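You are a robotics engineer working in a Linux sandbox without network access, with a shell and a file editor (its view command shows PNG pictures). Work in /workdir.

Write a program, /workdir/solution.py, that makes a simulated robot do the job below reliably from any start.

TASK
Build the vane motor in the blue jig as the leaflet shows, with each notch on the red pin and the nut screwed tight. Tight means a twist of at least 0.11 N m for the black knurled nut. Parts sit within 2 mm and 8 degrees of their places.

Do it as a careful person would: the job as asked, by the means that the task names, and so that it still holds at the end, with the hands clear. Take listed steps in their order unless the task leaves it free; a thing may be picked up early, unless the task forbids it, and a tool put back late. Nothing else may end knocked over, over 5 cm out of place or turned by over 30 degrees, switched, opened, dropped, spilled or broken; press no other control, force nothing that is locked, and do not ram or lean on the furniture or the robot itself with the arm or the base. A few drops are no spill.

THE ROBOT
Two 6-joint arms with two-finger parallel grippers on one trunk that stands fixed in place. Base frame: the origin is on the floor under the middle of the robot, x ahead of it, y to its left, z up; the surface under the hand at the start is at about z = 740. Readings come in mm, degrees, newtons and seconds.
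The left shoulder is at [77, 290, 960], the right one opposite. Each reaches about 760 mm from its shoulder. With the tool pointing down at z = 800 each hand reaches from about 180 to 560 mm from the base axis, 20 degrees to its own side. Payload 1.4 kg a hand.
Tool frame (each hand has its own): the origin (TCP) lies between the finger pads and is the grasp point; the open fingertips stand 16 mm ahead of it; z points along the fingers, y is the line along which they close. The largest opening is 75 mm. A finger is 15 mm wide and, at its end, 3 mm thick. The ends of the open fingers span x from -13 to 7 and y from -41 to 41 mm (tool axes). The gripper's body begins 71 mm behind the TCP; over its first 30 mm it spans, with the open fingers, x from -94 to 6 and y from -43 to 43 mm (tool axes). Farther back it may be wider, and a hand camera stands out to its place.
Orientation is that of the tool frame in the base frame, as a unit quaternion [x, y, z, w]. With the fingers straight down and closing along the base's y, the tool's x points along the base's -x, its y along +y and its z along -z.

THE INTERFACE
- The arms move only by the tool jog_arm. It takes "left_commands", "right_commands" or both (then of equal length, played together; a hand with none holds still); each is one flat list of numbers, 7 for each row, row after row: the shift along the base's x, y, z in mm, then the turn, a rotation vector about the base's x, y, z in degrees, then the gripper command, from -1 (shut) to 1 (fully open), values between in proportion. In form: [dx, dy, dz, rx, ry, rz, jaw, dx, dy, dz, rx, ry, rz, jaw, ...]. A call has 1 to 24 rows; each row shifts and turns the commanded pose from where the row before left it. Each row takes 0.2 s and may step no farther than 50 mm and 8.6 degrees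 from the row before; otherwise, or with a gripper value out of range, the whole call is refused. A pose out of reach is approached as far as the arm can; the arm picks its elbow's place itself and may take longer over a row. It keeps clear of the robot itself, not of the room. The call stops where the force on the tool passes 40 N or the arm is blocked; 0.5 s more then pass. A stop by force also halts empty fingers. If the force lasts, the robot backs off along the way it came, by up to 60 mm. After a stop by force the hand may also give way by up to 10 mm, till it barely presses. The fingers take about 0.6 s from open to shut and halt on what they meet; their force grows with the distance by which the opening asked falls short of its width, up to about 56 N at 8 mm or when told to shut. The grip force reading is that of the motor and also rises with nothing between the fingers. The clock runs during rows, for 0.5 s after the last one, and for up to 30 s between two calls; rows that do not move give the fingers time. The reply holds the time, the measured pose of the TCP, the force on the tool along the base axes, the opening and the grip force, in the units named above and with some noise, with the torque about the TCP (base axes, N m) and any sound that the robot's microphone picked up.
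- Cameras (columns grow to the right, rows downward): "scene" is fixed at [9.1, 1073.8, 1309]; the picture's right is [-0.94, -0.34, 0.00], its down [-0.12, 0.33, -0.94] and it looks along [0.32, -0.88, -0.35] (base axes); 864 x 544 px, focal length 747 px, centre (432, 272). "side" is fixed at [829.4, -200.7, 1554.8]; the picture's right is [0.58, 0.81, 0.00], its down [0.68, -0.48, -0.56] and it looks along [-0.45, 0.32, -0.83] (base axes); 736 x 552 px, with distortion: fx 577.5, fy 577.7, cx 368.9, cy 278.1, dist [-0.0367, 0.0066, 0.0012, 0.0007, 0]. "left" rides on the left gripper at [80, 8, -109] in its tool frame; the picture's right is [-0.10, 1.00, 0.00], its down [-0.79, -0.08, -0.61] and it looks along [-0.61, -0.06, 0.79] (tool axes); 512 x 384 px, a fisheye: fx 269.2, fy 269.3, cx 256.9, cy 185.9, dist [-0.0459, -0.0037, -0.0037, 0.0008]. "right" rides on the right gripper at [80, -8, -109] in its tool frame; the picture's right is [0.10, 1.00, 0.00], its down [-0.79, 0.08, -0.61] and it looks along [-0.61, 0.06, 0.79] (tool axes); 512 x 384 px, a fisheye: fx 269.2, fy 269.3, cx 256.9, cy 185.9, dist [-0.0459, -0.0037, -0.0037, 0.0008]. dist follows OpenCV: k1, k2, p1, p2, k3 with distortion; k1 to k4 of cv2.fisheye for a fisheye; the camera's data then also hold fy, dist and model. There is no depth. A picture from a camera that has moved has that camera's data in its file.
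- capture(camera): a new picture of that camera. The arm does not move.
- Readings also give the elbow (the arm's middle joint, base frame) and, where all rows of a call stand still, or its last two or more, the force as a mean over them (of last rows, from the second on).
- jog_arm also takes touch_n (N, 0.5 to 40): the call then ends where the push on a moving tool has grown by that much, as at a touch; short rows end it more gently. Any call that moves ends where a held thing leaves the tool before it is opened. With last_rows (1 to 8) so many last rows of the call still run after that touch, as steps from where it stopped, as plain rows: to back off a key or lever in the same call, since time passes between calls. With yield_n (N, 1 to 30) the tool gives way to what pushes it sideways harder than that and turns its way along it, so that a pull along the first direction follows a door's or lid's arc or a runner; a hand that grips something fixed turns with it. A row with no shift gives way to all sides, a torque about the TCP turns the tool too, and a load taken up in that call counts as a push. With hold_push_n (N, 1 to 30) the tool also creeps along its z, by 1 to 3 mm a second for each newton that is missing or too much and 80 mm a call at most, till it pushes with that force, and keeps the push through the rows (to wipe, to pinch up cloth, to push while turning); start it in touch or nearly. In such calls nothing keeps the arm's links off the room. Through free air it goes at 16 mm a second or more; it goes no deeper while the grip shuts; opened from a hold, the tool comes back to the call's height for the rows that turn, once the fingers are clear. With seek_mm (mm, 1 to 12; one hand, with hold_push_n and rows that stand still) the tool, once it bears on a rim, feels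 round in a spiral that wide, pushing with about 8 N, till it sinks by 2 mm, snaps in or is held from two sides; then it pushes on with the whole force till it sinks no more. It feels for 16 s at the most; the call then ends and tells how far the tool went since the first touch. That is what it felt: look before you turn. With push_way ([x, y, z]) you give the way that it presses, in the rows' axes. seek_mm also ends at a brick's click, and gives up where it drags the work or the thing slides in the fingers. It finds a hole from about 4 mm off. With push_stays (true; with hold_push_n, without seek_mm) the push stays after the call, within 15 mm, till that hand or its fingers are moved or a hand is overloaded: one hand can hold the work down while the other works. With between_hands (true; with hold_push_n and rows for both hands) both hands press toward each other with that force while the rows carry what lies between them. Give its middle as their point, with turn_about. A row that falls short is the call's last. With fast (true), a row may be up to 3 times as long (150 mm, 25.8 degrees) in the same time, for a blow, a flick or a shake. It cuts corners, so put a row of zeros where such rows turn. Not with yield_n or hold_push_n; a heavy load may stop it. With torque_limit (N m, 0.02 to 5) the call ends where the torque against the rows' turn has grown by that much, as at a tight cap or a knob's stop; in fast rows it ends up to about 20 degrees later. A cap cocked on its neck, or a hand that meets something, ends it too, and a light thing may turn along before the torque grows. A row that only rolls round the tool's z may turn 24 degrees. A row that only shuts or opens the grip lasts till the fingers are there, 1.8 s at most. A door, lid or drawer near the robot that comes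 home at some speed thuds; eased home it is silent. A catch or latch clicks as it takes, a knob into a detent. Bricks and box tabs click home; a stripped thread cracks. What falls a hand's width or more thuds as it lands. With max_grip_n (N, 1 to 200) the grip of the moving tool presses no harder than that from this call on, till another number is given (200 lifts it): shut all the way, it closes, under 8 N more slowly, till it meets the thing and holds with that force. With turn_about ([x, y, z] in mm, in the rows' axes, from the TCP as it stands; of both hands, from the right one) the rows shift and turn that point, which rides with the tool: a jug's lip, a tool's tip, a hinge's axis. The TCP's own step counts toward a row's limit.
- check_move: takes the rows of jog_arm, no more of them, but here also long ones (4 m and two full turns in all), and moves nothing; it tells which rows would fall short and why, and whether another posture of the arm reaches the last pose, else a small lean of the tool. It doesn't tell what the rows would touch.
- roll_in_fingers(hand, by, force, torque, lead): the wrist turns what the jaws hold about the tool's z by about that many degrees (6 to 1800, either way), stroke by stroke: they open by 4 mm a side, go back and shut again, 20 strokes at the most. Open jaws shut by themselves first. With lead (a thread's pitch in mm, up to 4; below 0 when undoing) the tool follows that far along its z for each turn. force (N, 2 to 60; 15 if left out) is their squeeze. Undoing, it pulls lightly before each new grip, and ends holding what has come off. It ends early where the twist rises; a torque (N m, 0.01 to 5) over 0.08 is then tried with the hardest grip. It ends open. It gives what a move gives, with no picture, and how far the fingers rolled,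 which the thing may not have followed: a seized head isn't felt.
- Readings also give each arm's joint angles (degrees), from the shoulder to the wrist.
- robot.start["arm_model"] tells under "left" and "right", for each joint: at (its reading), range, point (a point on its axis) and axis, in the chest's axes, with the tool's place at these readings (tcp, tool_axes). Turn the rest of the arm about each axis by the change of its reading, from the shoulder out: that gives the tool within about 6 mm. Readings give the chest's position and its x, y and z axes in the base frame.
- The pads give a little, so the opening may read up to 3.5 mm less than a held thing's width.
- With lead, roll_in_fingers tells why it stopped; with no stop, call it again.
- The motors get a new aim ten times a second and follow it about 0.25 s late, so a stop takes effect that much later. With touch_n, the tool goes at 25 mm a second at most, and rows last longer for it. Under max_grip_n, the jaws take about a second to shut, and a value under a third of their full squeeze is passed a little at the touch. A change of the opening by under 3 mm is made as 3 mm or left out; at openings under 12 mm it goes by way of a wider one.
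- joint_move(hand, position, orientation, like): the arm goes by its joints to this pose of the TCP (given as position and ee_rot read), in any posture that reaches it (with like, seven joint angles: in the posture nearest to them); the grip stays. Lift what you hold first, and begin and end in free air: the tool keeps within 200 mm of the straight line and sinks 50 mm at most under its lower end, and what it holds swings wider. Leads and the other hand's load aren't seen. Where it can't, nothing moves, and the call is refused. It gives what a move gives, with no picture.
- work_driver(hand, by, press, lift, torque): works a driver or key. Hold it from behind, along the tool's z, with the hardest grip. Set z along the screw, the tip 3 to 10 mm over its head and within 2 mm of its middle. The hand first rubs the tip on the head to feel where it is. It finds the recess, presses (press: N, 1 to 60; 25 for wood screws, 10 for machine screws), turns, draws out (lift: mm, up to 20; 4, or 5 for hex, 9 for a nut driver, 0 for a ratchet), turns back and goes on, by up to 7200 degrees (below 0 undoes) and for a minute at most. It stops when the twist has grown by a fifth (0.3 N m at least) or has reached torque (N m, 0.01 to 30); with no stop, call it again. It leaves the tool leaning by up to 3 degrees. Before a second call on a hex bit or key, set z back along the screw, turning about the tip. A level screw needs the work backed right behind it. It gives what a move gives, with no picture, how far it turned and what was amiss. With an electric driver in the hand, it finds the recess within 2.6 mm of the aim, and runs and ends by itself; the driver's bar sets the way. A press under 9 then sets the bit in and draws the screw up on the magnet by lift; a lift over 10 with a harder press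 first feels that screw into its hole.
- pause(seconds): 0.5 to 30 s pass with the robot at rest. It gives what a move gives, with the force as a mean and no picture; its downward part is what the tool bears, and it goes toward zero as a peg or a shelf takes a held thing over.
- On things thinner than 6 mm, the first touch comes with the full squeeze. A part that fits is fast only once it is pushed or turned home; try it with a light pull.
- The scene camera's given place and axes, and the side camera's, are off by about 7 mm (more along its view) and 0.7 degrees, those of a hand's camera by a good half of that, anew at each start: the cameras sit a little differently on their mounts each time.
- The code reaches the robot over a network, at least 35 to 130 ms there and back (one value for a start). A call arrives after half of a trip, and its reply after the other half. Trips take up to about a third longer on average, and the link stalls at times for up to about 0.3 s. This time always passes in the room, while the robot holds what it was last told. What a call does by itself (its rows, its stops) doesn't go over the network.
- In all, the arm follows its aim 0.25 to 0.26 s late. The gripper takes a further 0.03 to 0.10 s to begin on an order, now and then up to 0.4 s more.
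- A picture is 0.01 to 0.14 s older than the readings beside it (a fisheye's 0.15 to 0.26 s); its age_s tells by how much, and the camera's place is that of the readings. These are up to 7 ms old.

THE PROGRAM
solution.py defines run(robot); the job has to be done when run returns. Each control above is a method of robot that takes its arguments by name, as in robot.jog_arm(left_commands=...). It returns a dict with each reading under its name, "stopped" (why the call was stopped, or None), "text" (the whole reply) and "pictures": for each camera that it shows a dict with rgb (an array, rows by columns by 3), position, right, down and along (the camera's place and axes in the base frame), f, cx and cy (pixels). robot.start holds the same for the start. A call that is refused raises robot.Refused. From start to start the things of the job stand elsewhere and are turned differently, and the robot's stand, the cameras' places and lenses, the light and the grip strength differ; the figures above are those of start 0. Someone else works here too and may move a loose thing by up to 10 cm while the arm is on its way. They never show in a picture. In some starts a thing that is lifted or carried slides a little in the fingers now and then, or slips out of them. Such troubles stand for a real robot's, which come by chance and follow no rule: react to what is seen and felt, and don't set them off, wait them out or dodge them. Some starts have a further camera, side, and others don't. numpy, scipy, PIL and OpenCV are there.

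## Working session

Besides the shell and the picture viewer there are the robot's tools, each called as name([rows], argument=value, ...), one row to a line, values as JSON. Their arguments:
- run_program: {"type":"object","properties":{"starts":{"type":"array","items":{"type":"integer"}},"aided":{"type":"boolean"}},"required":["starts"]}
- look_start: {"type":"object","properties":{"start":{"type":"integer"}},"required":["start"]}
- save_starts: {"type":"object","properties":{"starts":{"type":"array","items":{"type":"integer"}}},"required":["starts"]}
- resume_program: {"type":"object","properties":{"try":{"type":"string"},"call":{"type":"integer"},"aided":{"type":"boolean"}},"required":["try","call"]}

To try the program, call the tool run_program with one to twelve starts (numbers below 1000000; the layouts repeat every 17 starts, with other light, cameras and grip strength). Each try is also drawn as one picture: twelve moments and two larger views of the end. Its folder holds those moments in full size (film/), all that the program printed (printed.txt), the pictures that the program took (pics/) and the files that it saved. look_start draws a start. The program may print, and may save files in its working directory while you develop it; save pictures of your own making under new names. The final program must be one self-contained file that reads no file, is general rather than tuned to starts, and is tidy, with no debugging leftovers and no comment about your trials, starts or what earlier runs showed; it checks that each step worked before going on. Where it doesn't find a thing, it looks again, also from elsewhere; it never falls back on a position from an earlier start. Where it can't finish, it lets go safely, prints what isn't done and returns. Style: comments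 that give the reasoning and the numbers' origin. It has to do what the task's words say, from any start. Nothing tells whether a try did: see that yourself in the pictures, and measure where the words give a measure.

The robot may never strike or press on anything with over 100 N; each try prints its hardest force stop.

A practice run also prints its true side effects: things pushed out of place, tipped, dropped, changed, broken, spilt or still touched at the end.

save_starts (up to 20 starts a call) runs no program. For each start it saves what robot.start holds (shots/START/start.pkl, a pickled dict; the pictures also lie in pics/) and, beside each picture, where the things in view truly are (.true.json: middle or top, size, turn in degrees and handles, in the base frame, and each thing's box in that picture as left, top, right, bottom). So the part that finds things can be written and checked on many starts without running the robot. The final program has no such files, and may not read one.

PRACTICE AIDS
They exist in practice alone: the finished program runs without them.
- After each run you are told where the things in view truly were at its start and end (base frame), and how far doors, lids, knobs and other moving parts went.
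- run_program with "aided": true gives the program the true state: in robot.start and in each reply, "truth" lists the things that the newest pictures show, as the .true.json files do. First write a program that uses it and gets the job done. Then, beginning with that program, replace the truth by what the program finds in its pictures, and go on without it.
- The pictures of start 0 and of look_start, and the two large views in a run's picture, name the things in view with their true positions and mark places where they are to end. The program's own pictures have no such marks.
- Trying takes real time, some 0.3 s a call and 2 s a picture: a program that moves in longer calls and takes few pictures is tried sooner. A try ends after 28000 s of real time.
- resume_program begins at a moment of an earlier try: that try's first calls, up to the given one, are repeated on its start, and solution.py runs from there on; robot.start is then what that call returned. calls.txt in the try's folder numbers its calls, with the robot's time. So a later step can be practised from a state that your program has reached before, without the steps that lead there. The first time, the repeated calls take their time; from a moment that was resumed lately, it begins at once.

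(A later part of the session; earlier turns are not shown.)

```bash
cd /workdir && cat src/e_plan.py src/f_survey.py
```

```text
# ---------------------------------------------------------------- planning the grips

class Part:
    """How a shape is held.

    width: across the fingers. tips: how far the fingertips stay over its foot. top: where the
    gripped wall ends. period: the turn after which it is the same again (0 if it is round).
    weight: in N, from its size and its metal.
    """

    def __init__(self, width, tips, top, period, weight):
        self.width, self.tips, self.top, self.period, self.weight = width, tips, top, period, weight
        self.wide, self.ajar = min(75, width + 14), width + 8  # the openings to take it and to let go
        self.small = 20 < width < 30  # too small for its size in a picture to tell its distance


PARTS = {BEARING: Part(28, 3.5, 8, 0, 0.3), LOWER_PLATE: Part(58, 3, 10, 360, 2), UPPER_PLATE: Part(58, 3, 10, 360, 2),
         CYLINDER: Part(58, 12, 24, 360, 2), ROTOR: Part(39.4, 35, 49.5, 90, 2.2), VANE: Part(4, 17, 23, 180, 0),
         NUT: Part(26.8, 7, 16, 0, 0.4)}
LEANS = (-8, 0, 8, 16, 24, 30, 36)  # beyond these the camera comes down among the parts
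YAW_STEP = 6


class Seat:
    """Where a thing is to go, with some heights over that place.

    clear: its foot passes over all that is near. gate: it meets the first close fit.
    loose: it may be let go. aim: the hand makes for this; 4 mm too deep press it down with 2 N.
    play: how far it can be off at the gate, along its x and y.
    """

    def __init__(self, frame, clear=0.0, gate=0.0, loose=1.5, aim=-4.0, play=(0.6, 0.6)):
        self.frame, self.clear, self.gate, self.loose, self.aim, self.play = frame, clear, gate, loose, aim, play

    def at(self, frame):
        return Seat(frame, self.clear, self.gate, self.loose, self.aim, self.play)


class Way:
    """One move of a thing: one of its grips, and the seat, turned the way that the thing arrives."""

    def __init__(self, cost, thing, grips, grip, seat):
        self.cost, self.thing, self.grips, self.grip, self.seat = cost, thing, grips, grip, seat
        self.arm, self.hold = grips.kinds[grip[0]][0], grips.holds[grip]  # hold: the tool in the thing's frame


class Grips:
    """All the ways to hold one shape: a row for each arm and lean, a column for each yaw."""

    def __init__(self, arms, shape):
        self.shape, self.part = shape, PARTS[shape]
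        self.step = 180 if shape is VANE else YAW_STEP
        # A round thing touches each finger along one upright line. A leaning finger reaches
        # lowest with its front corner, so that line is brought nearer to it. A flat vane can
        # be held by either corner, which keeps the fingers away from the rotor's shaft.
        self.kinds = [(arm, lean, across) for arm in arms for lean in LEANS
                      for across in ((3, -3, 6, -5) if shape is VANE else (1 + lean / 12,))]
        self.holds = np.array([[self.hold(yaw, lean, across) for yaw in range(0, 360, self.step)]
                               for _, lean, across in self.kinds])

    def hold(self, yaw, lean, across):
        """across: where the thing's axis crosses the fingertips' edge, along the tool's x."""
        axes = tool_axes(yaw, lean)
        x, y, z = axes @ [across, 0, 16]
        return pose([-x, -y, self.part.tips - (z if self.shape is VANE else (TIPS @ axes[2]).min())], axes)

    def costs(self, frame, rises, opening, obstacles):
        """How awkward each grip is with the thing there and at these heights over it; inf if it can't be."""
        foot = raised(frame, rises[0])
        far = np.linalg.norm(obstacles[:, :2] - foot[:2, 3], axis=1)
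        above = obstacles[:, 2] - foot[2, 3] - self.part.tips + 6 * (self.shape is VANE)
        # Near the tips the fingers are slim; the hand spreads out only higher up.
        near = np.r_[obstacles[(above > 0) & (far < np.minimum(opening / 2 + 35 + 3 * above, 200))], [[0, 0, 0]]]
        table = []
        for (arm, lean, across), holds in zip(self.kinds, self.holds):
            joints, room = arm.joints_for(np.array([raised(frame, rise) @ holds for rise in rises]))
            cost = (ramp(np.degrees(joints[..., 2]), 50, 15) + ramp(room, 10, 3)).max(0) + abs(lean - 1) / 20
            cost += 0.4 * (abs(across) > 4)
            cost[room.min(0) < 3] = np.inf
            for k in np.flatnonzero(np.isfinite(cost)):
                points = carry(inverse(foot @ holds[k]), near)
                clear = min(Fingers(width).clearance(points) for width in (opening, self.part.width))
                cost[k] += 3 * ramp(clear, 6, 1.5) if clear > 1.5 else np.inf
            table.append(cost)
        return np.array(table)

    def taking(self, frame, obstacles):
        local = carry(inverse(frame), obstacles)
        covered = (self.shape.covers(local, -1) & (local[:, 2] > self.shape.high[2] + 3)).any()
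        low = frame[2, 3] < TABLE + 10
        lowest = -self.part.tips * (low and self.part.small)  # the fingers feel for the bench beside it
        return self.costs(frame, (lowest, 20), self.part.wide, obstacles) + 10 * covered * low

    def putting(self, seat, obstacles):
        return self.costs(seat.frame, (max(1.5, seat.aim), seat.clear + 6), self.part.ajar, obstacles)

    def longest_turn(self, frame, rises, opening, obstacles):
        """The grip from which the hand can turn farthest clockwise round the thing, and how far."""
        easy = self.costs(frame, rises, opening, obstacles) < 2.5
        easy &= np.array([lean >= 0 for _, lean, _ in self.kinds])[:, None]
        runs = np.array([[np.argmin(np.roll(row[::-1], k + 1)) for k in range(len(row))] for row in easy])
        return np.unravel_index(runs.argmax(), runs.shape), (runs.max() - 1) * self.step

    def turns(self):
        """The shifts of the columns that leave the thing as it is."""
        return range(0, 360 // self.step, max(1, self.part.period // self.step))

    def best_way(self, thing, seat, taking, putting, turns):
        """The cheapest way by two tables of costs, with the seat turned by one of the given shifts."""
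        total = np.array([taking + np.roll(putting, -turn, 1) for turn in turns])
        turn, kind, yaw = np.unravel_index(total.argmin(), total.shape)
        return Way(total.min(), thing, self, (kind, yaw), seat.at(seat.frame @ upright(0, 0, 0, turns[turn] * self.step)))

    def by_way_of(self, thing, stop, taking, stopping, putting):
        """The first leg of the cheapest way that sets the thing down at a stop and takes it anew."""
        putting = np.min([np.roll(putting, -turn, 1) for turn in self.turns()], axis=0)
        ways = []
        for turn in range(360 // self.step):
            ways.append(self.best_way(thing, stop, taking, stopping, [turn]))
            ways[-1].cost += (np.roll(stopping, -turn, 1) + putting).min()
        return min(ways, key=lambda way: way.cost)


# ---------------------------------------------------------------- what lies where

# Poses from which the left hand sees its half of the bench: x, y, z, yaw and lean.
# They keep clear of a leaflet that stands as near as 500 mm. The right hand's are mirrored.
OVERVIEWS = ((250, 180, 950, 0, 0), (370, 160, 940, -10, 5), (450, 140, 930, -15, 15), (400, 60, 930, -35, 15))
PARKED = (250, 330, 950, 0, 0)
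LOOSE = (HOLDER, LOWER_PLATE, UPPER_PLATE, BEARING, BEARING, CYLINDER, ROTOR, NUT)


def own_pose(arm, x, y, z, yaw, lean):
    return pose((x, y * arm.side, z), tool_axes(yaw * arm.side, lean))


def best_views(thing, pictures, count):
    """The pictures that show most of a thing from nearest by."""
    def merit(picture):
        shown = picture.shows(carry(thing.frame, thing.shape.points)).mean()
        return shown ** 2 / np.linalg.norm(picture.camera[:3, 3] - thing.frame[:3, 3]) ** 2
    return sorted(pictures, key=merit)[::-1][:count]


def locate(shape, guess, picture, span, yaws=(0,), blockers=()):
    """Fits a thing that stands on the bench within span of the guess, turned by about one of the yaws."""
    step = max(1.2, np.linalg.norm(picture.camera[:3, 3] - guess[:3, 3]) / 130)
    notched = shape in (LOWER_PLATE, UPPER_PLATE, CYLINDER)
    guesses = search(shape, guess, [picture], span, step, (0,) if notched else yaws)
    fit = best_fit(shape, guesses[:3], picture, ON_BENCH, blockers=blockers)
    if shape.name == 'holder':  # its long edges hold a fit even where the ends have caught wrongly
        fit = best_fit(shape, [fit.frame @ pose((x, 0, 0)) for x in (0, -3.5, 3.5)], picture, ON_BENCH, blockers=blockers)
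    if notched and len(yaws) > 1:  # a notch is too small to be sought before the rim is found
        guesses = search(shape, fit.frame, [picture], 1, 1, yaws, 400)
        fit = best_fit(shape, guesses[:3], picture, ON_BENCH, blockers=blockers)
    return fit


def all_yaws(shape):
    if shape is HOLDER:
        return range(0, 360, 5)
    return range(0, PARTS[shape].period or 1, 3 if PARTS[shape].period == 360 else 10)


class Bench:
    """Keeps the jig, the parts in it, and the loose things."""

    def __init__(self, arms):
        self.arms, self.calibration = arms, Calibration(arms)
        self.loose, self.built = [], []
        self.holder, self.corners = None, None

    def stack(self, jig):
        """The parts built in so far, for a pose of the jig."""
        return [Thing(part.shape, jig @ part.frame) for part in self.built]

    def things(self, but=None):
        jig = self.calibration.jig
        return [Thing(JIG, jig), *self.stack(jig), *(t for t in self.loose if t is not but)]

    def obstacles(self, but=None):
        """Points on all things, and on a wall that leans as the leaflet does, just behind them all."""
        wall = [[self.corners[1, 0] + 15 + 0.73 * height, y, TABLE + height]
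                for height in range(0, 260, 10) for y in range(-300, 300, 15)]
        return np.concatenate([carry(t.frame, t.shape.seen_from(np.array([300, 0, 3000.0]))[0])
                               for t in self.things(but)] + [wall])

    def park(self, arm):
        if apart(arm.tool(), own_pose(arm, *PARKED)) > 40:
            arm.travel(own_pose(arm, *PARKED))

    def call(self, arm):
        """Makes room for one arm to work."""
        self.park(self.arms[arm is self.arms[0]])

    def overview(self, arm):
        self.call(arm)
        arm.set_jaw(75)
        pictures = []
        for view in OVERVIEWS:
            arm.travel(own_pose(arm, *view))
            pictures.append(arm.look())
        return pictures

    def calibrate(self, arm):
        """Takes pictures of the fingers and the jig from many sides; returns them all."""
        pictures = self.overview(arm)
        for picture in pictures:
            self.calibration.see_fingers(picture)
        for picture in pictures[::-1]:
            self.calibration.seek_jig(picture)
        if self.calibration.jig is None:
            return pictures
        for view in self.views_of(arm, raised(self.calibration.jig, 20), 4):
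            arm.travel(view)
            pictures.append(arm.look())
            fit = self.calibration.seek_jig(pictures[-1])
            print('  jig view', view[:3, 3].round(), fit and (fit.count, round(fit.support, 2), gap(fit.frame, self.calibration.jig)[:3].round(1)))  # DEBUG
        return pictures

    def views_of(self, arm, target, count):
        """Poses at a safe height that show the target beside the fingertips, from far-apart sides."""
        views = []
        for yaw in range(-135, 136, 15):
            for lean in (0, 15, 30):
                axes = tool_axes(yaw, lean)
                eye, sight = axes @ arm.mount[:3, 3], axes @ [-0.37, 0, 0.93]
                distance = (SAFE + 30 + eye[2] - target[2, 3]) / -sight[2]
                view = pose(target[:3, 3] - distance * sight - eye, axes)
                if arm.joints_for(view)[1] > 6:
                    views.append((yaw, lean, view))
        chosen = views[:1]
        while len(chosen) < min(count, len(views)):
            chosen.append(max(views, key=lambda v: min(np.hypot(v[0] - c[0], 2 * (v[1] - c[1])) for c in chosen)))
        return [view for *_, view in sorted(chosen, key=lambda v: v[0])]

    def spot(self, shape, pictures, but=None):
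        """The thing of this shape that the pictures show best and that is not known yet."""
        best, others = (0.2, None), [thing for thing in self.things(but) if thing.slot is None]
        for score, place in candidates(shape, pictures, 3, others):
            fits = [locate(shape, place, picture, 20 if shape is HOLDER else 6, all_yaws(shape), others)
                    for picture in best_views(Thing(shape, place), pictures, 2)]
            # From afar a bearing's rings blur into one another, but no other thing has their colours.
            merit = score + (score if shape is BEARING else np.mean([f.support for f in fits])) - 0.5
            if shape is LOWER_PLATE or shape is UPPER_PLATE:
                merit += (1 if shape is UPPER_PLATE else -1) * (self.pocket(fits[0].frame, pictures) - 0.5)
            print('   ', shape.name, place[:2, 3], round(score, 2), [(round(f.support, 2), round(yaw_of(f.frame))) for f in fits], round(merit, 2))  # DEBUG
            if merit > best[0]:
                fit = max(fits, key=lambda f: f.support)
                best = merit, fit.frame if fit.support > 0.6 else place
        return best[1]

    @staticmethod
    def pocket(frame, pictures):
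        """How well the rim of a bearing pocket shows on a plate."""
        return np.mean([Fit(UPPER_PLATE, frame, [picture], ON_BENCH).support_of(3)
                        for picture in best_views(Thing(UPPER_PLATE, frame), pictures, 3)])

    def survey(self):
        """Calibrates both arms and finds every loose thing."""
        pictures = [picture for arm in self.arms for picture in self.calibrate(arm)]
        if self.calibration.jig is None:
            raise Trouble('the jig is not in sight')
        for picture in pictures:
            picture.locate()
        for shape in LOOSE:
            frame = self.spot(shape, pictures)
            if frame is None:
                raise Trouble(f'the {shape.name} is not in sight')
            self.loose.append(Thing(shape, upright(*frame[:2, 3], TABLE, yaw_of(frame))))
        points = np.concatenate([carry(thing.frame, thing.shape.points) for thing in self.things()])
        self.corners = np.array([points.min(0), points.max(0)])  # all within is the green bench
        self.holder = self.loose[0]
        self.loose += [Thing(VANE, None, slot) for slot in VANE_SLOTS]
        self.update(self.holder, self.holder.frame)

    def update(self, thing, frame):
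        """Stands a thing upright at a fitted pose, by the least turn that its symmetry allows."""
        period = 360 if thing is self.holder else PARTS[thing.shape].period
        turn = wrapped(yaw_of(frame) - yaw_of(thing.frame), period) if period else 0
        thing.frame = upright(*frame[:3, 3], yaw_of(thing.frame) + turn)
        for vane in self.loose:
            if vane.slot is not None:
                vane.frame = self.holder.frame @ upright(vane.slot, 0, 4, 90)

    def check(self, thing, picture, span, turned=False):
        """Fits a thing again near its known place, and tells whether it is there."""
        if thing is self.holder or thing.slot is not None:
            # The holder's long edges fix a vane far better than its own short ones do.
            vanes = [vane for vane in self.loose if vane.slot is not None]
            shape = Shape('holder', *HOLDER.prisms, *(Prism((4, 10), 4, 27, (vane.slot, 0)) for vane in vanes))
            others = [other for other in self.things(self.holder) if other not in vanes]
            thing, fit = self.holder, locate(shape, self.holder.frame, picture, span,
                                             (-6, -3, 0, 3, 6) if turned else (0,), others)
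        else:
            fit = locate(thing.shape, thing.frame, picture, span,
                         all_yaws(thing.shape) if turned else (0,), self.things(thing))
        print('   check', thing.shape.name, fit.count, round(fit.support, 2), report(gap(thing.frame, fit.frame)), 'z', round(fit.frame[2, 3], 1))  # DEBUG
        there = fit.support > 0.55 and fit.count > 20
        if there:
            self.update(thing, fit.frame)
        return there

    def check_round(self, thing, picture):
        """Like check, from higher up; the neighbours are fitted too, so that the fingers can avoid them."""
        for other in self.loose:
            near = apart(other.frame, thing.frame) < 70 + other.shape.radius
            if near and other is not thing and other.slot is None and (other is not self.holder or thing.slot is None):
                self.check(other, picture, 14)
        return self.check(thing, picture, 16, True)

    def seek(self, thing):
        """Looks for a thing that has been moved: first round its last place, then all over the bench."""
        thing = thing if thing.slot is None else self.holder
        arms = sorted(self.arms, key=lambda arm: -arm.side * thing.frame[1, 3])
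        pictures = []
        for near, arm in itertools.product((True, False), arms):
            self.call(arm)
            for view in self.views_of(arm, thing.frame, 3) if near else [own_pose(arm, *v) for v in OVERVIEWS]:
                arm.set_jaw(75)
                arm.travel(view)
                pictures.append(arm.look())
            frame = self.spot(thing.shape, pictures, thing) if pictures else None
            if frame is not None:
                return self.update(thing, upright(*frame[:2, 3], TABLE, yaw_of(frame)))
        raise Trouble(f'the {thing.shape.name} is not in sight')

    def stops(self, thing):
        """Free places on the bench, well apart, where a thing can be set down for a while."""
        places = GRID[::8, ::8].reshape(-1, 3)
        places = places[((places > self.corners[0] + 25) & (places < self.corners[1] - 25))[:, :2].all(1)]
        for other in self.things(thing):
            places = places[~other.shape.covers(carry(inverse(other.frame), places), thing.shape.radius + 20)]
        # Both arms reach best about 350 mm ahead of the robot, midway between them.
        chosen = []
        for place in sorted(places, key=lambda place: np.hypot(place[0] - 350, place[1] / 2)):
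            if len(chosen) < 8 and all(np.linalg.norm(place - other) > 60 for other in chosen):
                chosen.append(place)
        return [upright(*place[:2], TABLE, yaw) for place in chosen
                for yaw in ((0, 45, 90, 135) if thing.shape is VANE else (0,))]
```

```bash
cd /workdir && cat -n src/g_job.py | sed -n 1,250p
```

```text
     1	# ---------------------------------------------------------------- taking a thing and seating it
     2	
     3	def report(twist):  # DEBUG
     4	    return (twist * [1, 1, 1, 57.3, 57.3, 57.3]).round(1)  # DEBUG
     5	
     6	
     7	SIGHT = rotation([0, -np.arctan2(80, 125), 0])  # tool axes, turned so that z runs from the camera to the fingertips
     8	
     9	
    10	class Lost(Trouble):
    11	    """The thing is neither in the fingers nor where it was."""
    12	
    13	
    14	class Hole:
    15	    """Where round the believed place the way in may lie, given the spots that were tried in vain."""
    16	
    17	    SPOTS = np.stack(np.meshgrid(*[np.arange(-3, 3.1, 0.25)] * 2), -1).reshape(-1, 2)
    18	
    19	    def __init__(self, play):
    20	        self.play, self.chance = play, np.exp(-0.5 * (self.SPOTS ** 2).sum(1))
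    21	
    22	    def missed(self, spot):
    23	        self.chance *= 1 - 0.6 * np.exp(-0.5 * (((self.SPOTS - spot) / self.play) ** 2).sum(1))
    24	
    25	    def likeliest(self):
    26	        return self.SPOTS[self.chance.argmax()]
    27	
    28	
    29	class Hand:
    30	    """One arm's dealings with one thing."""
    31	
    32	    def __init__(self, bench, way):
    33	        self.bench, self.way, self.arm, self.thing = bench, way, way.arm, way.thing
    34	        self.shape, self.part = way.thing.shape, PARTS[way.thing.shape]
    35	        self.held = self.gripped = inverse(way.hold)  # the thing in the tool frame: now, and at the grip
    36	        self.jig = bench.calibration.jig  # as this hand's newest picture shows it
    37	        self.seat = way.seat
    38	        self.place = inverse(self.jig) @ way.seat.frame
    39	
    40	    def holding(self):
    41	        """The pads give, so the opening reads up to 3.5 mm under the width."""
    42	        return self.arm.jaw == -1 and max(1.5, self.part.width - 4.5) < self.arm.opening < self.part.width + 2
    43	
    44	    def hover(self):
    45	        """Looks down on the thing from the safe height."""
    46	        self.bench.call(self.arm)
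    47	        self.arm.set_jaw(75)
    48	        frame = self.thing.frame
    49	        self.arm.travel(raised(frame @ self.way.hold, max(30, SAFE - frame[2, 3] - self.part.tips)))
    50	        if not self.bench.check_round(self.thing, self.arm.look()):
    51	            raise Lost(f'the {self.shape.name} is not where it was')
    52	
    53	    def feel_bench(self):
    54	        """Finds a small thing's distance: it lies where the line of sight meets the bench that the tips touch."""
    55	        arm = self.arm
    56	        if arm.touch_down(raised(self.thing.frame @ self.way.hold, -self.part.tips)):
    57	            picture = arm.look()
    58	            level = min(carry(picture.tool, picture.fingers.corners(side))[:, 2].min() for side in (1, -1))
    59	            sight = self.thing.frame[:3, 3] - picture.camera[:3, 3]
    60	            guess = pose(sight * (level - self.thing.frame[2, 3]) / sight[2]) @ self.thing.frame
    61	            fit = best_fit(self.shape, search(self.shape, guess, [picture], 4, 0.8) + [guess], picture,
    62	                           spread([3, 3, 0.1], 0.3), blockers=self.bench.things(self.thing))
    63	            print('   felt', fit.count, round(fit.support, 2), report(gap(self.thing.frame, fit.frame)), 'level', round(level, 1), arm.reply[arm.hand + '_ft_force'])  # DEBUG
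    64	            if fit.support > 0.5:
    65	                self.bench.update(self.thing, fit.frame)
    66	
    67	    def take(self):
    68	        arm, part, hold = self.arm, self.part, self.way.hold
    69	        arm.set_jaw(part.wide)
    70	        arm.travel(raised(self.thing.frame @ hold, part.top - part.tips + 6))
    71	        if not self.bench.check(self.thing, arm.look(), 5):
    72	            raise Lost(f'the {self.shape.name} is not where it was')
    73	        if part.small and self.thing.frame[2, 3] < TABLE + 10:
    74	            self.feel_bench()
    75	            arm.drop_in(self.thing.frame @ hold)
    76	        else:
    77	            arm.line(self.thing.frame @ hold, 50)
    78	        # The fingers centre the thing between them, and the picture tells where it sits along
    79	        # them. But a thin part needs the right height, and a vane needs the right corner.
    80	        allowed = np.array([1.2, 2.5, 3.0] if self.shape is VANE else [2.0, 2.5, 1.2 if part.top - part.tips < 8 else 2.5])
    81	        for attempt in range(6):
    82	            miss = gap(self.thing.frame @ hold, arm.tool())
    83	            along = miss[:3] @ upright(0, 0, 0, heading(arm.tool()))[:3, :3] + 1.5 * UP * (self.shape is VANE)
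    84	            print('   at', along.round(1), report(miss)[3:])  # DEBUG
    85	            if (np.abs(along) < allowed * (1 + attempt / 5)).all():
    86	                break
    87	            if np.abs(along[:2]).max() < 4 and abs(along[2]) < allowed[2]:
    88	                arm.peck(self.thing.frame @ hold, TIPS.mean(0), 0, False)
    89	            else:
    90	                arm.drop_in(self.thing.frame @ hold)
    91	        arm.grip(0)
    92	        arm.play(max_grip_n=200)
    93	        print('   gripped', arm.opening, arm.reply[arm.hand + '_finger_force'])  # DEBUG
    94	        picture = arm.look()
    95	        if not self.holding():
    96	            raise Lost(f'the fingers shut without the {self.shape.name}')
    97	        if self.thing.slot is not None:
    98	            self.bench.check(self.thing, picture, 4)
    99	        self.gripped = inverse(picture.tool) @ self.thing.frame
   100	        self.gripped[1, 3] = 0
   101	        self.see_held(picture, True)
   102	        self.thing.slot, arm.load = None, part.weight
   103	
   104	    def see_held(self, picture, anew=False):
   105	        """Measures how the thing sits in the fingers. It can slide along the pads and swing between them.
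   106	
   107	        Each fit starts from the pose at the grip, so that small errors do not add up. The
   108	        smaller the thing, the less the picture is believed along its line of sight.
   109	        """
   110	        if not self.holding():
   111	            raise Lost(f'the {self.shape.name} is not in the fingers')
   112	        doubt, axes = spread([1.2, 0.5, self.part.width / 100], [1, 1.5, 1.5]), picture.tool[:3, :3] @ SIGHT
   113	        fit = Fit(self.shape, picture.tool @ self.gripped, [picture], doubt, axes)
   114	        if anew or fit.support < 0.75:
   115	            shifts = [pose(SIGHT[:, 0] * x) for x in (-3, -1.5, 1.5, 3)]
   116	            shifts += [pose((x, 0, z)) for x in (-4, 0, 4) for z in (0, 2.5)] * (not anew)
   117	            guesses = [picture.tool @ shift @ self.gripped for shift in shifts] + [picture.tool @ self.held]
   118	            other = best_fit(self.shape, guesses, picture, doubt, axes=axes)
   119	            if other.support > fit.support + 0.07:
   120	                fit, anew = other, True
   121	        held = inverse(picture.tool) @ fit.frame
   122	        print('   held', fit.count, round(fit.support, 2), report(gap(self.gripped, held)), 'total', report(gap(inverse(self.way.hold), held)), 'anew' * anew)  # DEBUG
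   123	        LOG.notes.append(('held', len(LOG.log), self.shape.name, inverse(picture.camera) @ fit.frame, inverse(picture.camera) @ picture.tool @ self.gripped))  # DEBUG
   124	        self.held = held if self.shape is not VANE and fit.support > 0.5 else self.gripped
   125	        if anew:
   126	            self.gripped = self.held
   127	
   128	    def see_jig(self, picture, span=0):
   129	        """Fits the jig, so that the arm's remaining errors drop out of the place of the seat."""
   130	        blockers = self.bench.stack(self.jig) + [Thing(self.shape, picture.tool @ self.held)] * self.holding()
   131	        guesses = [self.jig] + (search(JIG, self.jig, [picture], span, 1.5) if span else [])
   132	        fit = best_fit(JIG, guesses, picture, spread(3, 0.7), blockers=blockers, reach=6)
   133	        print('   jig', fit.count, round(fit.support, 2), report(gap(self.jig, fit.frame)), 'tilt', round(tilt_of(fit.frame), 2))  # DEBUG
   134	        LOG.notes.append(('jig', len(LOG.log), 'jig', inverse(picture.camera) @ fit.frame))  # DEBUG
   135	        if fit.support > 0.5:
   136	            self.jig = fit.frame
   137	        if self.shape is VANE:  # the rotor has some play in its socket
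   138	            rotor = self.bench.built[2]
   139	            blockers = [thing for thing in blockers if thing.shape is not ROTOR]
   140	            fit = Fit(ROTOR, self.jig @ rotor.frame, [picture], spread([0.7, 0.7, 0.3], [0.2, 0.2, 4]), blockers=blockers)
   141	            print('   rotor', fit.count, round(fit.support, 2), report(gap(self.jig @ rotor.frame, fit.frame)))  # DEBUG
   142	            if fit.support > 0.6:
   143	                frame = inverse(self.jig) @ fit.frame
   144	                frame = upright(*np.clip(frame[:2, 3], -0.8, 0.8), rotor.frame[2, 3], yaw_of(frame))
   145	                self.place, rotor.frame = frame @ inverse(rotor.frame) @ self.place, frame
   146	
   147	    def see(self, span=0):
   148	        picture = self.arm.look()
   149	        self.see_held(picture)
   150	        self.see_jig(picture, span)
   151	
   152	    def target(self, rise, spot=(0, 0)):
   153	        """The tool's pose that holds the thing this far over its seat."""
   154	        return self.jig @ self.place @ pose((*spot, rise)) @ inverse(self.held)
   155	
   156	    def miss(self):
   157	        """How far the thing is from its seat, as a twist in the seat's axes."""
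   158	        return gap(np.eye(4), inverse(self.jig @ self.place) @ self.arm.tool() @ self.held)
   159	
   160	    def insert(self):
   161	        """Pecks at the gate until the thing goes in, and so on at every later ledge, until it is seated."""
   162	        arm, seat = self.arm, self.seat
   163	        arm.travel(self.target(seat.clear + 7), self.part.tips)
   164	        self.see(8)
   165	        if seat.clear > seat.gate:
   166	            arm.line(self.target(seat.gate + 6), 60)
   167	            self.see()
   168	        ledge, hole, blocked = seat.gate, Hole(seat.play), False
   169	        for attempt in range(24):
   170	            miss, spot = self.miss(), hole.likeliest()
   171	            askew = np.hypot(*(miss[:2] - spot)) > 3.5 or np.degrees(np.hypot(*miss[3:5])) > (3 if self.shape is VANE else 1.5) + attempt / 8
   172	            print('  over', round(ledge, 1), report(miss), spot, 'askew' * int(askew))  # DEBUG
   173	            if askew:
   174	                arm.drop_in(self.target(ledge + 4, spot))
   175	                blocked = False
   176	            else:
   177	                blocked |= miss[2] < ledge + 1.5
   178	                arm.peck(self.target(ledge, spot), self.held[:3, 3], min(8, ledge - seat.aim), blocked)
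   179	                print('  peck', report(self.miss()), arm.reply[arm.hand + '_ft_force'])  # DEBUG
   180	                while max(0.5, seat.aim + 2.5) < (rise := self.miss()[2]) < ledge - 1.8:
   181	                    ledge, hole = rise, Hole(seat.play)
   182	                    arm.line(self.target(max(rise - 14, seat.aim)), 40, False)
   183	                    print('  lower', report(self.miss()), arm.reply[arm.hand + '_ft_force'])  # DEBUG
   184	                blocked = True
   185	            self.see()
   186	            # The fingers may be what stops it: a thing that stays a little high, but right
   187	            # over its seat, is let go in the end, and the look afterward decides.
   188	            miss = self.miss()
   189	            if miss[2] < seat.loose + 1.5 * (attempt > 5 and np.hypot(*miss[:2]) < 0.8):
   190	                return
   191	            if blocked:
   192	                hole.missed(miss[:2])
   193	        raise Trouble(f'the {self.shape.name} does not go in')
   194	
   195	    def set_down(self, seat):
   196	        """Stands the thing on the bench, going down until it no longer follows."""
   197	        self.place = inverse(self.jig) @ seat.frame
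   198	        self.arm.travel(self.target(12), self.part.tips)
   199	        self.arm.touch_down(self.target(0))
   200	        self.let_go()
   201	
   202	    def put_aside(self):
   203	        """Stands the thing at the free place that this grip reaches best."""
   204	        grips, obstacles = self.way.grips, self.bench.obstacles(self.thing)
   205	        tables = [(grips.taking(stop, obstacles)[self.way.grip[0]], stop) for stop in self.bench.stops(self.thing)]
   206	        costs, stop = min(tables, key=lambda pair: pair[0].min())
   207	        self.set_down(Seat(stop @ upright(0, 0, 0, (costs.argmin() - self.way.grip[1]) * grips.step)))
   208	
   209	    def let_go(self):
   210	        """Opens the fingers a little and draws them straight up, clear of the thing."""
   211	        arm = self.arm
   212	        self.thing.frame = arm.tool() @ self.held
   213	        self.bench.update(self.thing, self.thing.frame)
   214	        arm.load = 0
   215	        arm.grip(self.part.ajar)
   216	        arm.line(raised(arm.tool(), max(25, self.shape.high[2] - self.part.tips + 10)), 60)
   217	        arm.grip(75)
   218	        arm.play()
   219	
   220	    def lies_home(self, picture):
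   221	        """Whether a picture shows the part in its seat. If it shows it higher up, that place is kept."""
   222	        home, blockers = self.jig @ self.place, [Thing(JIG, self.jig), *self.bench.stack(self.jig)]
   223	        if self.shape is VANE:  # its edges are lost in the slot's, but its red top is plain
   224	            top = carry(home, [[x, y, 23.6] for x in range(-4, 5, 2) for y in (-1, 0, 1)])
   225	            red = picture.red(top) & picture.in_view(top, blockers)
   226	            print('  placed', red.sum(), round(red.mean(), 2), report(np.zeros(6)), [(t['centre'], t['yaw'], t['tilt']) for t in LOG.log[-1][2].get('truth', []) if 'vane' in t['name'] and t['centre'][2] > 770])  # DEBUG
   227	            LOG.notes.append(('placed', len(LOG.log), 'vane'))  # DEBUG
   228	            return red.sum() >= 4
   229	        fit = best_fit(self.shape, [raised(home, rise) for rise in (0, 2, 4, 7)], picture,
   230	                       spread([0.7, 0.7, 1.5], [2, 2, 4]), blockers=blockers)
   231	        print('  placed', fit.count, round(fit.support, 2), report(gap(home, fit.frame)), [(t['centre'], t['yaw'], t['tilt']) for t in LOG.log[-1][2].get('truth', []) if t['name'].split()[-1] in self.shape.name and t['centre'][2] > 760])  # DEBUG
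   232	        LOG.notes.append(('placed', len(LOG.log), self.shape.name, inverse(picture.camera) @ fit.frame))  # DEBUG
   233	        if fit.support < 0.5:
   234	            return False
   235	        self.bench.update(self.thing, fit.frame)
   236	        if self.shape is ROTOR:  # its square has some play in the socket
   237	            self.place = self.place @ upright(0, 0, 0, yaw_of(inverse(home) @ fit.frame))
   238	        return gap(home, fit.frame)[2] < 2
   239	
   240	    def verify(self):
   241	        """Looks whether the part lies home, if need be from more sides; if so it counts as built in."""
   242	        for view in [None, *self.bench.views_of(self.arm, self.jig @ self.place, 3)]:
   243	            if view is not None:
   244	                self.arm.travel(view)
   245	            picture = self.arm.look()
   246	            self.see_jig(picture, 0 if view is None else 8)
   247	            if self.lies_home(picture):
   248	                self.bench.loose.remove(self.thing)
   249	                self.bench.built.append(Thing(self.shape, upright(*self.place[:3, 3], yaw_of(self.place))))
   250	                return
```

```bash
cd /workdir && cat -n src/g_job.py | sed -n 250,460p; cat build.py; cat dev/mk.sh; ls dev runs
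```

```text
   250	                return
   251	        raise Trouble(f'the {self.shape.name} does not lie home')
   252	
   253	
   254	class Spanner(Hand):
   255	    """Screws the nut down in strokes, as far round as an arm can go without letting go."""
   256	
   257	    TRAVEL, PITCH = 8, 1.25  # from where the nut catches down to the bearing, and of the thread
   258	    OPENING = 50
   259	    # The robot's stop goes by the torque beyond its own friction, so 0.16 N m pass the 0.11 asked.
   260	    # At this squeeze the pads slip near 0.27 N m, which keeps a late stop from harming the thread.
   261	    TORQUE, SQUEEZE = 0.16, 40
   262	
   263	    def __init__(self, bench):
   264	        grips, frame = Grips(bench.arms, NUT), raised(bench.stack(bench.calibration.jig)[-1].frame, -self.TRAVEL)
   265	        self.nut = bench.built.pop()
   266	        grip, sweep = grips.longest_turn(frame, (0, self.TRAVEL), self.OPENING, bench.obstacles())
   267	        super().__init__(bench, Way(0, Thing(NUT, frame), grips, grip, Seat(frame)))
   268	        self.sweep, self.rise = min(sweep - YAW_STEP, 200), self.TRAVEL
   269	        print('== spanner call', LOG.base + len(LOG.log), self.arm.hand, grips.kinds[grip[0]][1:], 'cost 0 sweep', self.sweep)  # DEBUG
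   270	        if self.sweep < 40:
   271	            raise Trouble('no arm can turn the nut')
   272	
   273	    def arc(self, end, rise):
   274	        """Joint waypoints round the shaft, to this many degrees clockwise from the start of a stroke."""
   275	        start = wrapped(-yaw_of(inverse(self.jig @ self.place) @ self.arm.tool() @ self.held) - 100) + 100
   276	        return [self.arm.reaching(self.jig @ self.place @ upright(0, 0, rise, -angle) @ self.way.hold)
   277	                for angle in np.linspace(start, end, int(abs(end - start) / 10) + 2)[1:]]
   278	
   279	    def measure(self):
   280	        """Finds how high the nut still stands, and brings the open fingers round it."""
   281	        picture = self.arm.look()
   282	        self.see_jig(picture, 6)
   283	        seat = self.jig @ self.place
   284	        fit = best_fit(NUT, [raised(seat, self.rise + change) for change in (0, -2, 2)], picture, spread([0.4, 0.4, 3], 0.3))
   285	        if fit.support > 0.45:
   286	            self.rise = np.clip(gap(seat, fit.frame)[2], 0, self.TRAVEL)
   287	        print('  nut', fit.count, round(fit.support, 2), round(gap(seat, fit.frame)[2], 1), 'hand', report(self.miss()), [(t['centre'][2], t['yaw']) for t in LOG.log[-1][2].get('truth', []) if 'nut' in t['name']])  # DEBUG
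   288	        for _ in range(3):
   289	            if np.abs(self.miss()[:3] - UP * self.rise).max() > 2.5:
   290	                self.arm.drop_in(self.target(self.rise))
   291	
   292	    def stroke(self, degrees, speed):
   293	        """Grips, turns, lets go and turns back; tells whether the nut resisted."""
   294	        arm = self.arm
   295	        arm.grip(0)
   296	        arm.play(max_grip_n=self.SQUEEZE)
   297	        held = self.holding()
   298	        if held:
   299	            self.rise = max(0, self.rise - degrees / 360 * self.PITCH)
   300	            arm.follow(self.arc(degrees, self.rise - 1), speed, False, torque_limit=self.TORQUE)
   301	        stopped = arm.reply['stopped']
   302	        print('   stroke', degrees, report(self.miss()), arm.reply[arm.hand + '_ft_force'], arm.reply[arm.hand + '_ft_torque'][2], arm.opening, arm.reply[arm.hand + '_finger_force'], stopped and stopped[:90])  # DEBUG
   303	        arm.grip(self.OPENING)
   304	        arm.play()
   305	        if stopped:
   306	            arm.regain()
   307	        if not held:
   308	            raise Trouble('the fingers shut without the nut')
   309	        arm.follow(self.arc(0, self.rise))
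   310	        return bool(stopped) and 'torque' in stopped
   311	
   312	    def tighten(self):
   313	        """The nut is tight when it is seen down on the bearing and stops a slow stroke as well as a fast one."""
   314	        self.bench.call(self.arm)
   315	        self.arm.set_jaw(self.OPENING)
   316	        self.arm.travel(self.target(self.rise + 10))
   317	        self.see_jig(self.arm.look(), 8)
   318	        self.arm.line(self.target(self.rise), 50)
   319	        resisted = 0
   320	        for _ in range(int(self.TRAVEL / self.PITCH * 360 / self.sweep) + 14):
   321	            self.measure()
   322	            if resisted > 1 and self.rise < 2:
   323	                self.bench.built.append(Thing(NUT, self.place))
   324	                return
   325	            if resisted > 3:
   326	                raise Trouble(f'the nut jams {self.rise:.0f} mm over the bearing')
   327	            resisted = resisted + 1 if self.stroke(*((30, 20) if resisted else (self.sweep, 160))) else 0
   328	        raise Trouble('the nut does not get tight')
   329	
   330	
   331	# ---------------------------------------------------------------- the job
   332	
   333	def stacked(height, clear, gate, loose=1.5):
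   334	    """A seat on the jig's axis, from heights over the bench."""
   335	    return Seat(upright(0, 0, height), clear - height, gate - height, loose)
   336	
   337	
   338	# The leaflet's order. The posts end at 67, the rotor's body at 57.5, its shaft at 70.5, its thread
   339	# at 84. The fingers cannot follow the upper bearing into its pocket, nor a vane into its slot:
   340	# those are let go once they are guided, and slide the rest of the way.
   341	STEPS = [(BEARING, stacked(21, 67, 24, 1.6)), (LOWER_PLATE, stacked(24, 67, 67)), (ROTOR, stacked(8, 34, 34)),
   342	         (CYLINDER, stacked(34, 84, 67)), *[(VANE, Seat(None, 23.3, 23.3, 19.5, 17, (1.0, 0.5)))] * 4,
   343	         (UPPER_PLATE, stacked(58, 84, 70.5)), (BEARING, stacked(63, 84, 70.5, 5)), (NUT, stacked(79, 84, 84, 2.5))]
   344	
   345	
   346	class Job:
   347	    def __init__(self, robot):
   348	        self.arms = [Arm(robot, hand) for hand in ('left', 'right')]
   349	        self.bench = Bench(self.arms)
   350	        self.hand = None
   351	
   352	    def seats(self, shape, seat):
   353	        """The places that are still open for this shape."""
   354	        jig = self.bench.calibration.jig
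   355	        if shape is not VANE:
   356	            return [seat.at(jig @ seat.frame)]
   357	        slots = [self.bench.built[2].frame @ upright(0, 0, 26.2, yaw) @ pose((14.7, 0, 0)) for yaw in range(0, 360, 90)]
   358	        return [seat.at(jig @ slot) for slot in slots if all(apart(slot, part.frame) > 7 for part in self.bench.built)]
   359	
   360	    def plan(self, shape, seat):
   361	        """The next move: straight into the jig, or if that is too awkward, to a stop on the bench."""
   362	        bench, grips, seats = self.bench, Grips(self.arms, shape), self.seats(shape, seat)
   363	        things = [thing for thing in bench.loose if thing.shape is shape]
   364	        things = [thing for thing in things if apart(thing.frame, bench.calibration.jig) < 45] or things
   365	        taking = [grips.taking(thing.frame, bench.obstacles(thing)) for thing in things]
   366	        putting = [grips.putting(seat, bench.obstacles(things[0])) for seat in seats]
   367	        ways = [[grips.best_way(thing, seat, take, put, grips.turns()) for seat, put in zip(seats, putting)]
   368	                for thing, take in zip(things, taking)]
   369	        # The vanes are paired with the slots so that none is left with a slot that it cannot reach.
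   370	        count = min(len(things), len(seats))
   371	        pairings = [list(zip(some, others)) for some in itertools.combinations(range(len(things)), count)
   372	                    for others in itertools.permutations(range(len(seats)), count)]
   373	        pairs = min(pairings, key=lambda pairs: sum(min(ways[t][s].cost, 20) for t, s in pairs))
   374	        t, s = min(pairs, key=lambda pair: ways[pair[0]][pair[1]].cost)
   375	        best, thing = ways[t][s], things[t]
   376	        # A stop is a second move, which counts as much as a cost of 3.
   377	        if best.cost > taking[t].min() + putting[s].min() + 3:
   378	            for stop in bench.stops(thing):
   379	                stopping = grips.taking(stop, bench.obstacles(thing))
   380	                way = grips.by_way_of(thing, Seat(stop), taking[t], stopping, putting[s])
   381	                way.cost += 3
   382	                best = min(best, way, key=lambda way: way.cost)
   383	        if best.cost == np.inf:
   384	            raise Trouble(f'no arm can bring the {shape.name} to the jig')
   385	        best.taking = taking[t][best.grip]
   386	        return best
   387	
   388	    def move(self, shape, seat):
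   389	        """Makes one move; the plan is made anew if the close look shows things otherwise."""
   390	        for _ in range(3):
   391	            way = self.plan(shape, seat)
   392	            print('==', shape.name, 'call', LOG.base + len(LOG.log), way.arm.hand, way.grips.kinds[way.grip[0]][1:], 'cost', round(way.cost, 1), 'at', way.thing.frame[:2, 3].round(), 'to', way.seat.frame[:3, 3].round(), 'yaws', [round(heading(f @ way.hold)) for f in (way.thing.frame, way.seat.frame)])  # DEBUG
   393	            self.hand = hand = Hand(self.bench, way)
   394	            hand.hover()
   395	            if way.grips.taking(way.thing.frame, self.bench.obstacles(way.thing))[way.grip] < way.taking + 0.8:
   396	                break
   397	        hand.take()
   398	        if way.seat.gate == 0:
   399	            return hand.set_down(way.seat)
   400	        checkpoint(self)  # DEBUG
   401	        hand.insert()
   402	        hand.let_go()
   403	        hand.verify()
   404	
   405	    def recover(self, trouble):
   406	        """After a failed move: stands the thing on the bench if it is still held, and finds it if not."""
   407	        hand = self.hand
   408	        hand.arm.load *= hand.holding()
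   409	        hand.arm.line(raised(hand.arm.tool(), 30), 60, False)
   410	        if hand.holding():
   411	            hand.put_aside()
   412	        elif isinstance(trouble, Lost) or 'left the tool' in str(trouble):
   413	            self.bench.seek(hand.thing)
   414	
   415	    def build(self):
   416	        if not self.bench.loose:
   417	            self.bench.survey()
   418	        failures = 0
   419	        while len(self.bench.built) < len(STEPS):
   420	            checkpoint(self)  # DEBUG
   421	            try:
   422	                self.move(*STEPS[len(self.bench.built)])
   423	            except Trouble as trouble:
   424	                print('!!', trouble)
   425	                failures += 1
   426	                if failures > 4:
   427	                    raise
   428	                self.recover(trouble)
   429	        checkpoint(self)  # DEBUG
   430	        self.hand = Spanner(self.bench)
   431	        self.hand.tighten()
   432	
   433	    def withdraw(self):
   434	        """Stands down whatever is still held, and takes both hands away from the work."""
   435	        if self.hand is not None and self.hand.holding() and not isinstance(self.hand, Spanner):
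   436	            self.hand.put_aside()
   437	        for arm in self.arms:
   438	            if arm.jaw == -1:
   439	                arm.grip(75)
   440	                arm.play()
   441	            self.bench.park(arm)
   442	
   443	
   444	def run(robot):
   445	    job = Job(robot) if not RESUME else resumed(robot)
   446	    try:
   447	        job.build()
   448	    except Trouble as trouble:
   449	        print('Not done:', trouble)
   450	    job.withdraw()
"""build.py [final | RUN CALL] [extra=file]: joins src/*.py into solution.py"""
import sys,glob,base64,zlib,re
args=[a for a in sys.argv[1:] if '=' not in a]; extra=[a.split('=')[1] for a in sys.argv[1:] if a.startswith('extra=')]
s=''.join(open(f).read() for f in sorted(glob.glob('src/*.py')))
if args==['final']:
    s=''.join(l for l in s.splitlines(True) if not l.rstrip().endswith('# DEBUG')).replace(' if not RESUME else resumed(robot)','')
    s=re.sub(r'\n{4,}','\n\n\n',s)
else:
    s=s.replace('print(','_say(').replace("_say('Not done","_tell('Not done")
    s+='\nRESUME=%r\n'%((int(args[1]),base64.b64encode(zlib.compress(open(f'runs/{args[0]}/ck_{args[1]}.pkl','rb').read()))) if args else None,)
    s+="_F=[]\ndef _say(*a,**k):\n    if not _F: _F.append(open('trace.txt','w'))\n    print(*a,file=_F[0],flush=True,**k)\ndef _tell(*a): _say(*a); print(*a)\n"
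    s+=''.join(open(f).read().replace('print(','_say(') for f in extra)+open('dev/wrap.py').read()
open('solution.py','w').write(s); compile(s,'solution.py','exec')
#!/bin/bash
# mk.sh "args1" "args2" ...
export OMP_NUM_THREADS=1 OPENBLAS_NUM_THREADS=1
i=0; for a in "$@"; do i=$((i+1)); echo "timeout 560 python3 -u /workdir/dev/mock.py $a > /tmp/m$i.txt 2>&1"; done | xargs -P2 -I{} bash -c "{}"
i=0; for a in "$@"; do i=$((i+1)); echo "#### $a"; grep -A40 Traceback /tmp/m$i.txt | grep -v MOCK | tail -7; grep -E '^==|MOCK|Not done|^!!' /tmp/m$i.txt | cut -c1-${W:-60} | sed 's/ call 1//; s/ at \[.*//' ; done
dev:
dims.pkl
eng.py
exp1.py
exp2.py
exp3.py
expbase.py
g_s0.pkl
g_s5.pkl
geo.py
geoW.pkl
kin.py
layouts.pkl
mk.sh
mock.py
off.py
ov.py
p1.py
p2.py
p3.py
p4.py
p5.py
sfm.py
sfm_s0.pkl
sfm_s5.pkl
st.py
sum.py
t1.py
t10.py
t11.py
t12.py
t13.py
t14.py
t15.py
t16.py
t17.py
t18.py
t2.py
t20.py
t21.py
t22.py
t23.py
t24.py
t25.py
t26.py
t27.py
t28.py
t29.py
t3.py
t30.py
t31.py
t4.py
t5.py
t6.py
t7.py
t8.py
t9.py
v1.py
wrap.py
x1.py
x2.py
x3.py
x4.py
x5.py
x6.py
x7.py

runs:
002_start0
003_start0
003_start5
004_start0
004_start5
005_start0
006_start0
006_start1
006_start10
006_start12
006_start2
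006_start4
007_start0
007_start5
008_start0
009_start0
010_start0
011_start0
012_start0
013_start0
014_start5
015_start102
015_start103
015_start104
015_start105
015_start106
015_start107
015_start108
015_start109
015_start110
016_start111
016_start112
016_start113
016_start114
016_start115
016_start116
016_start117
016_start118
017_start0
017_start5
018_start0
018_start5
019_start0
019_start5
020_start0
020_start5
021_start0
021_start5
022_start5
023_start5
024_start5
025_start119
025_start122
025_start124
025_start129
```

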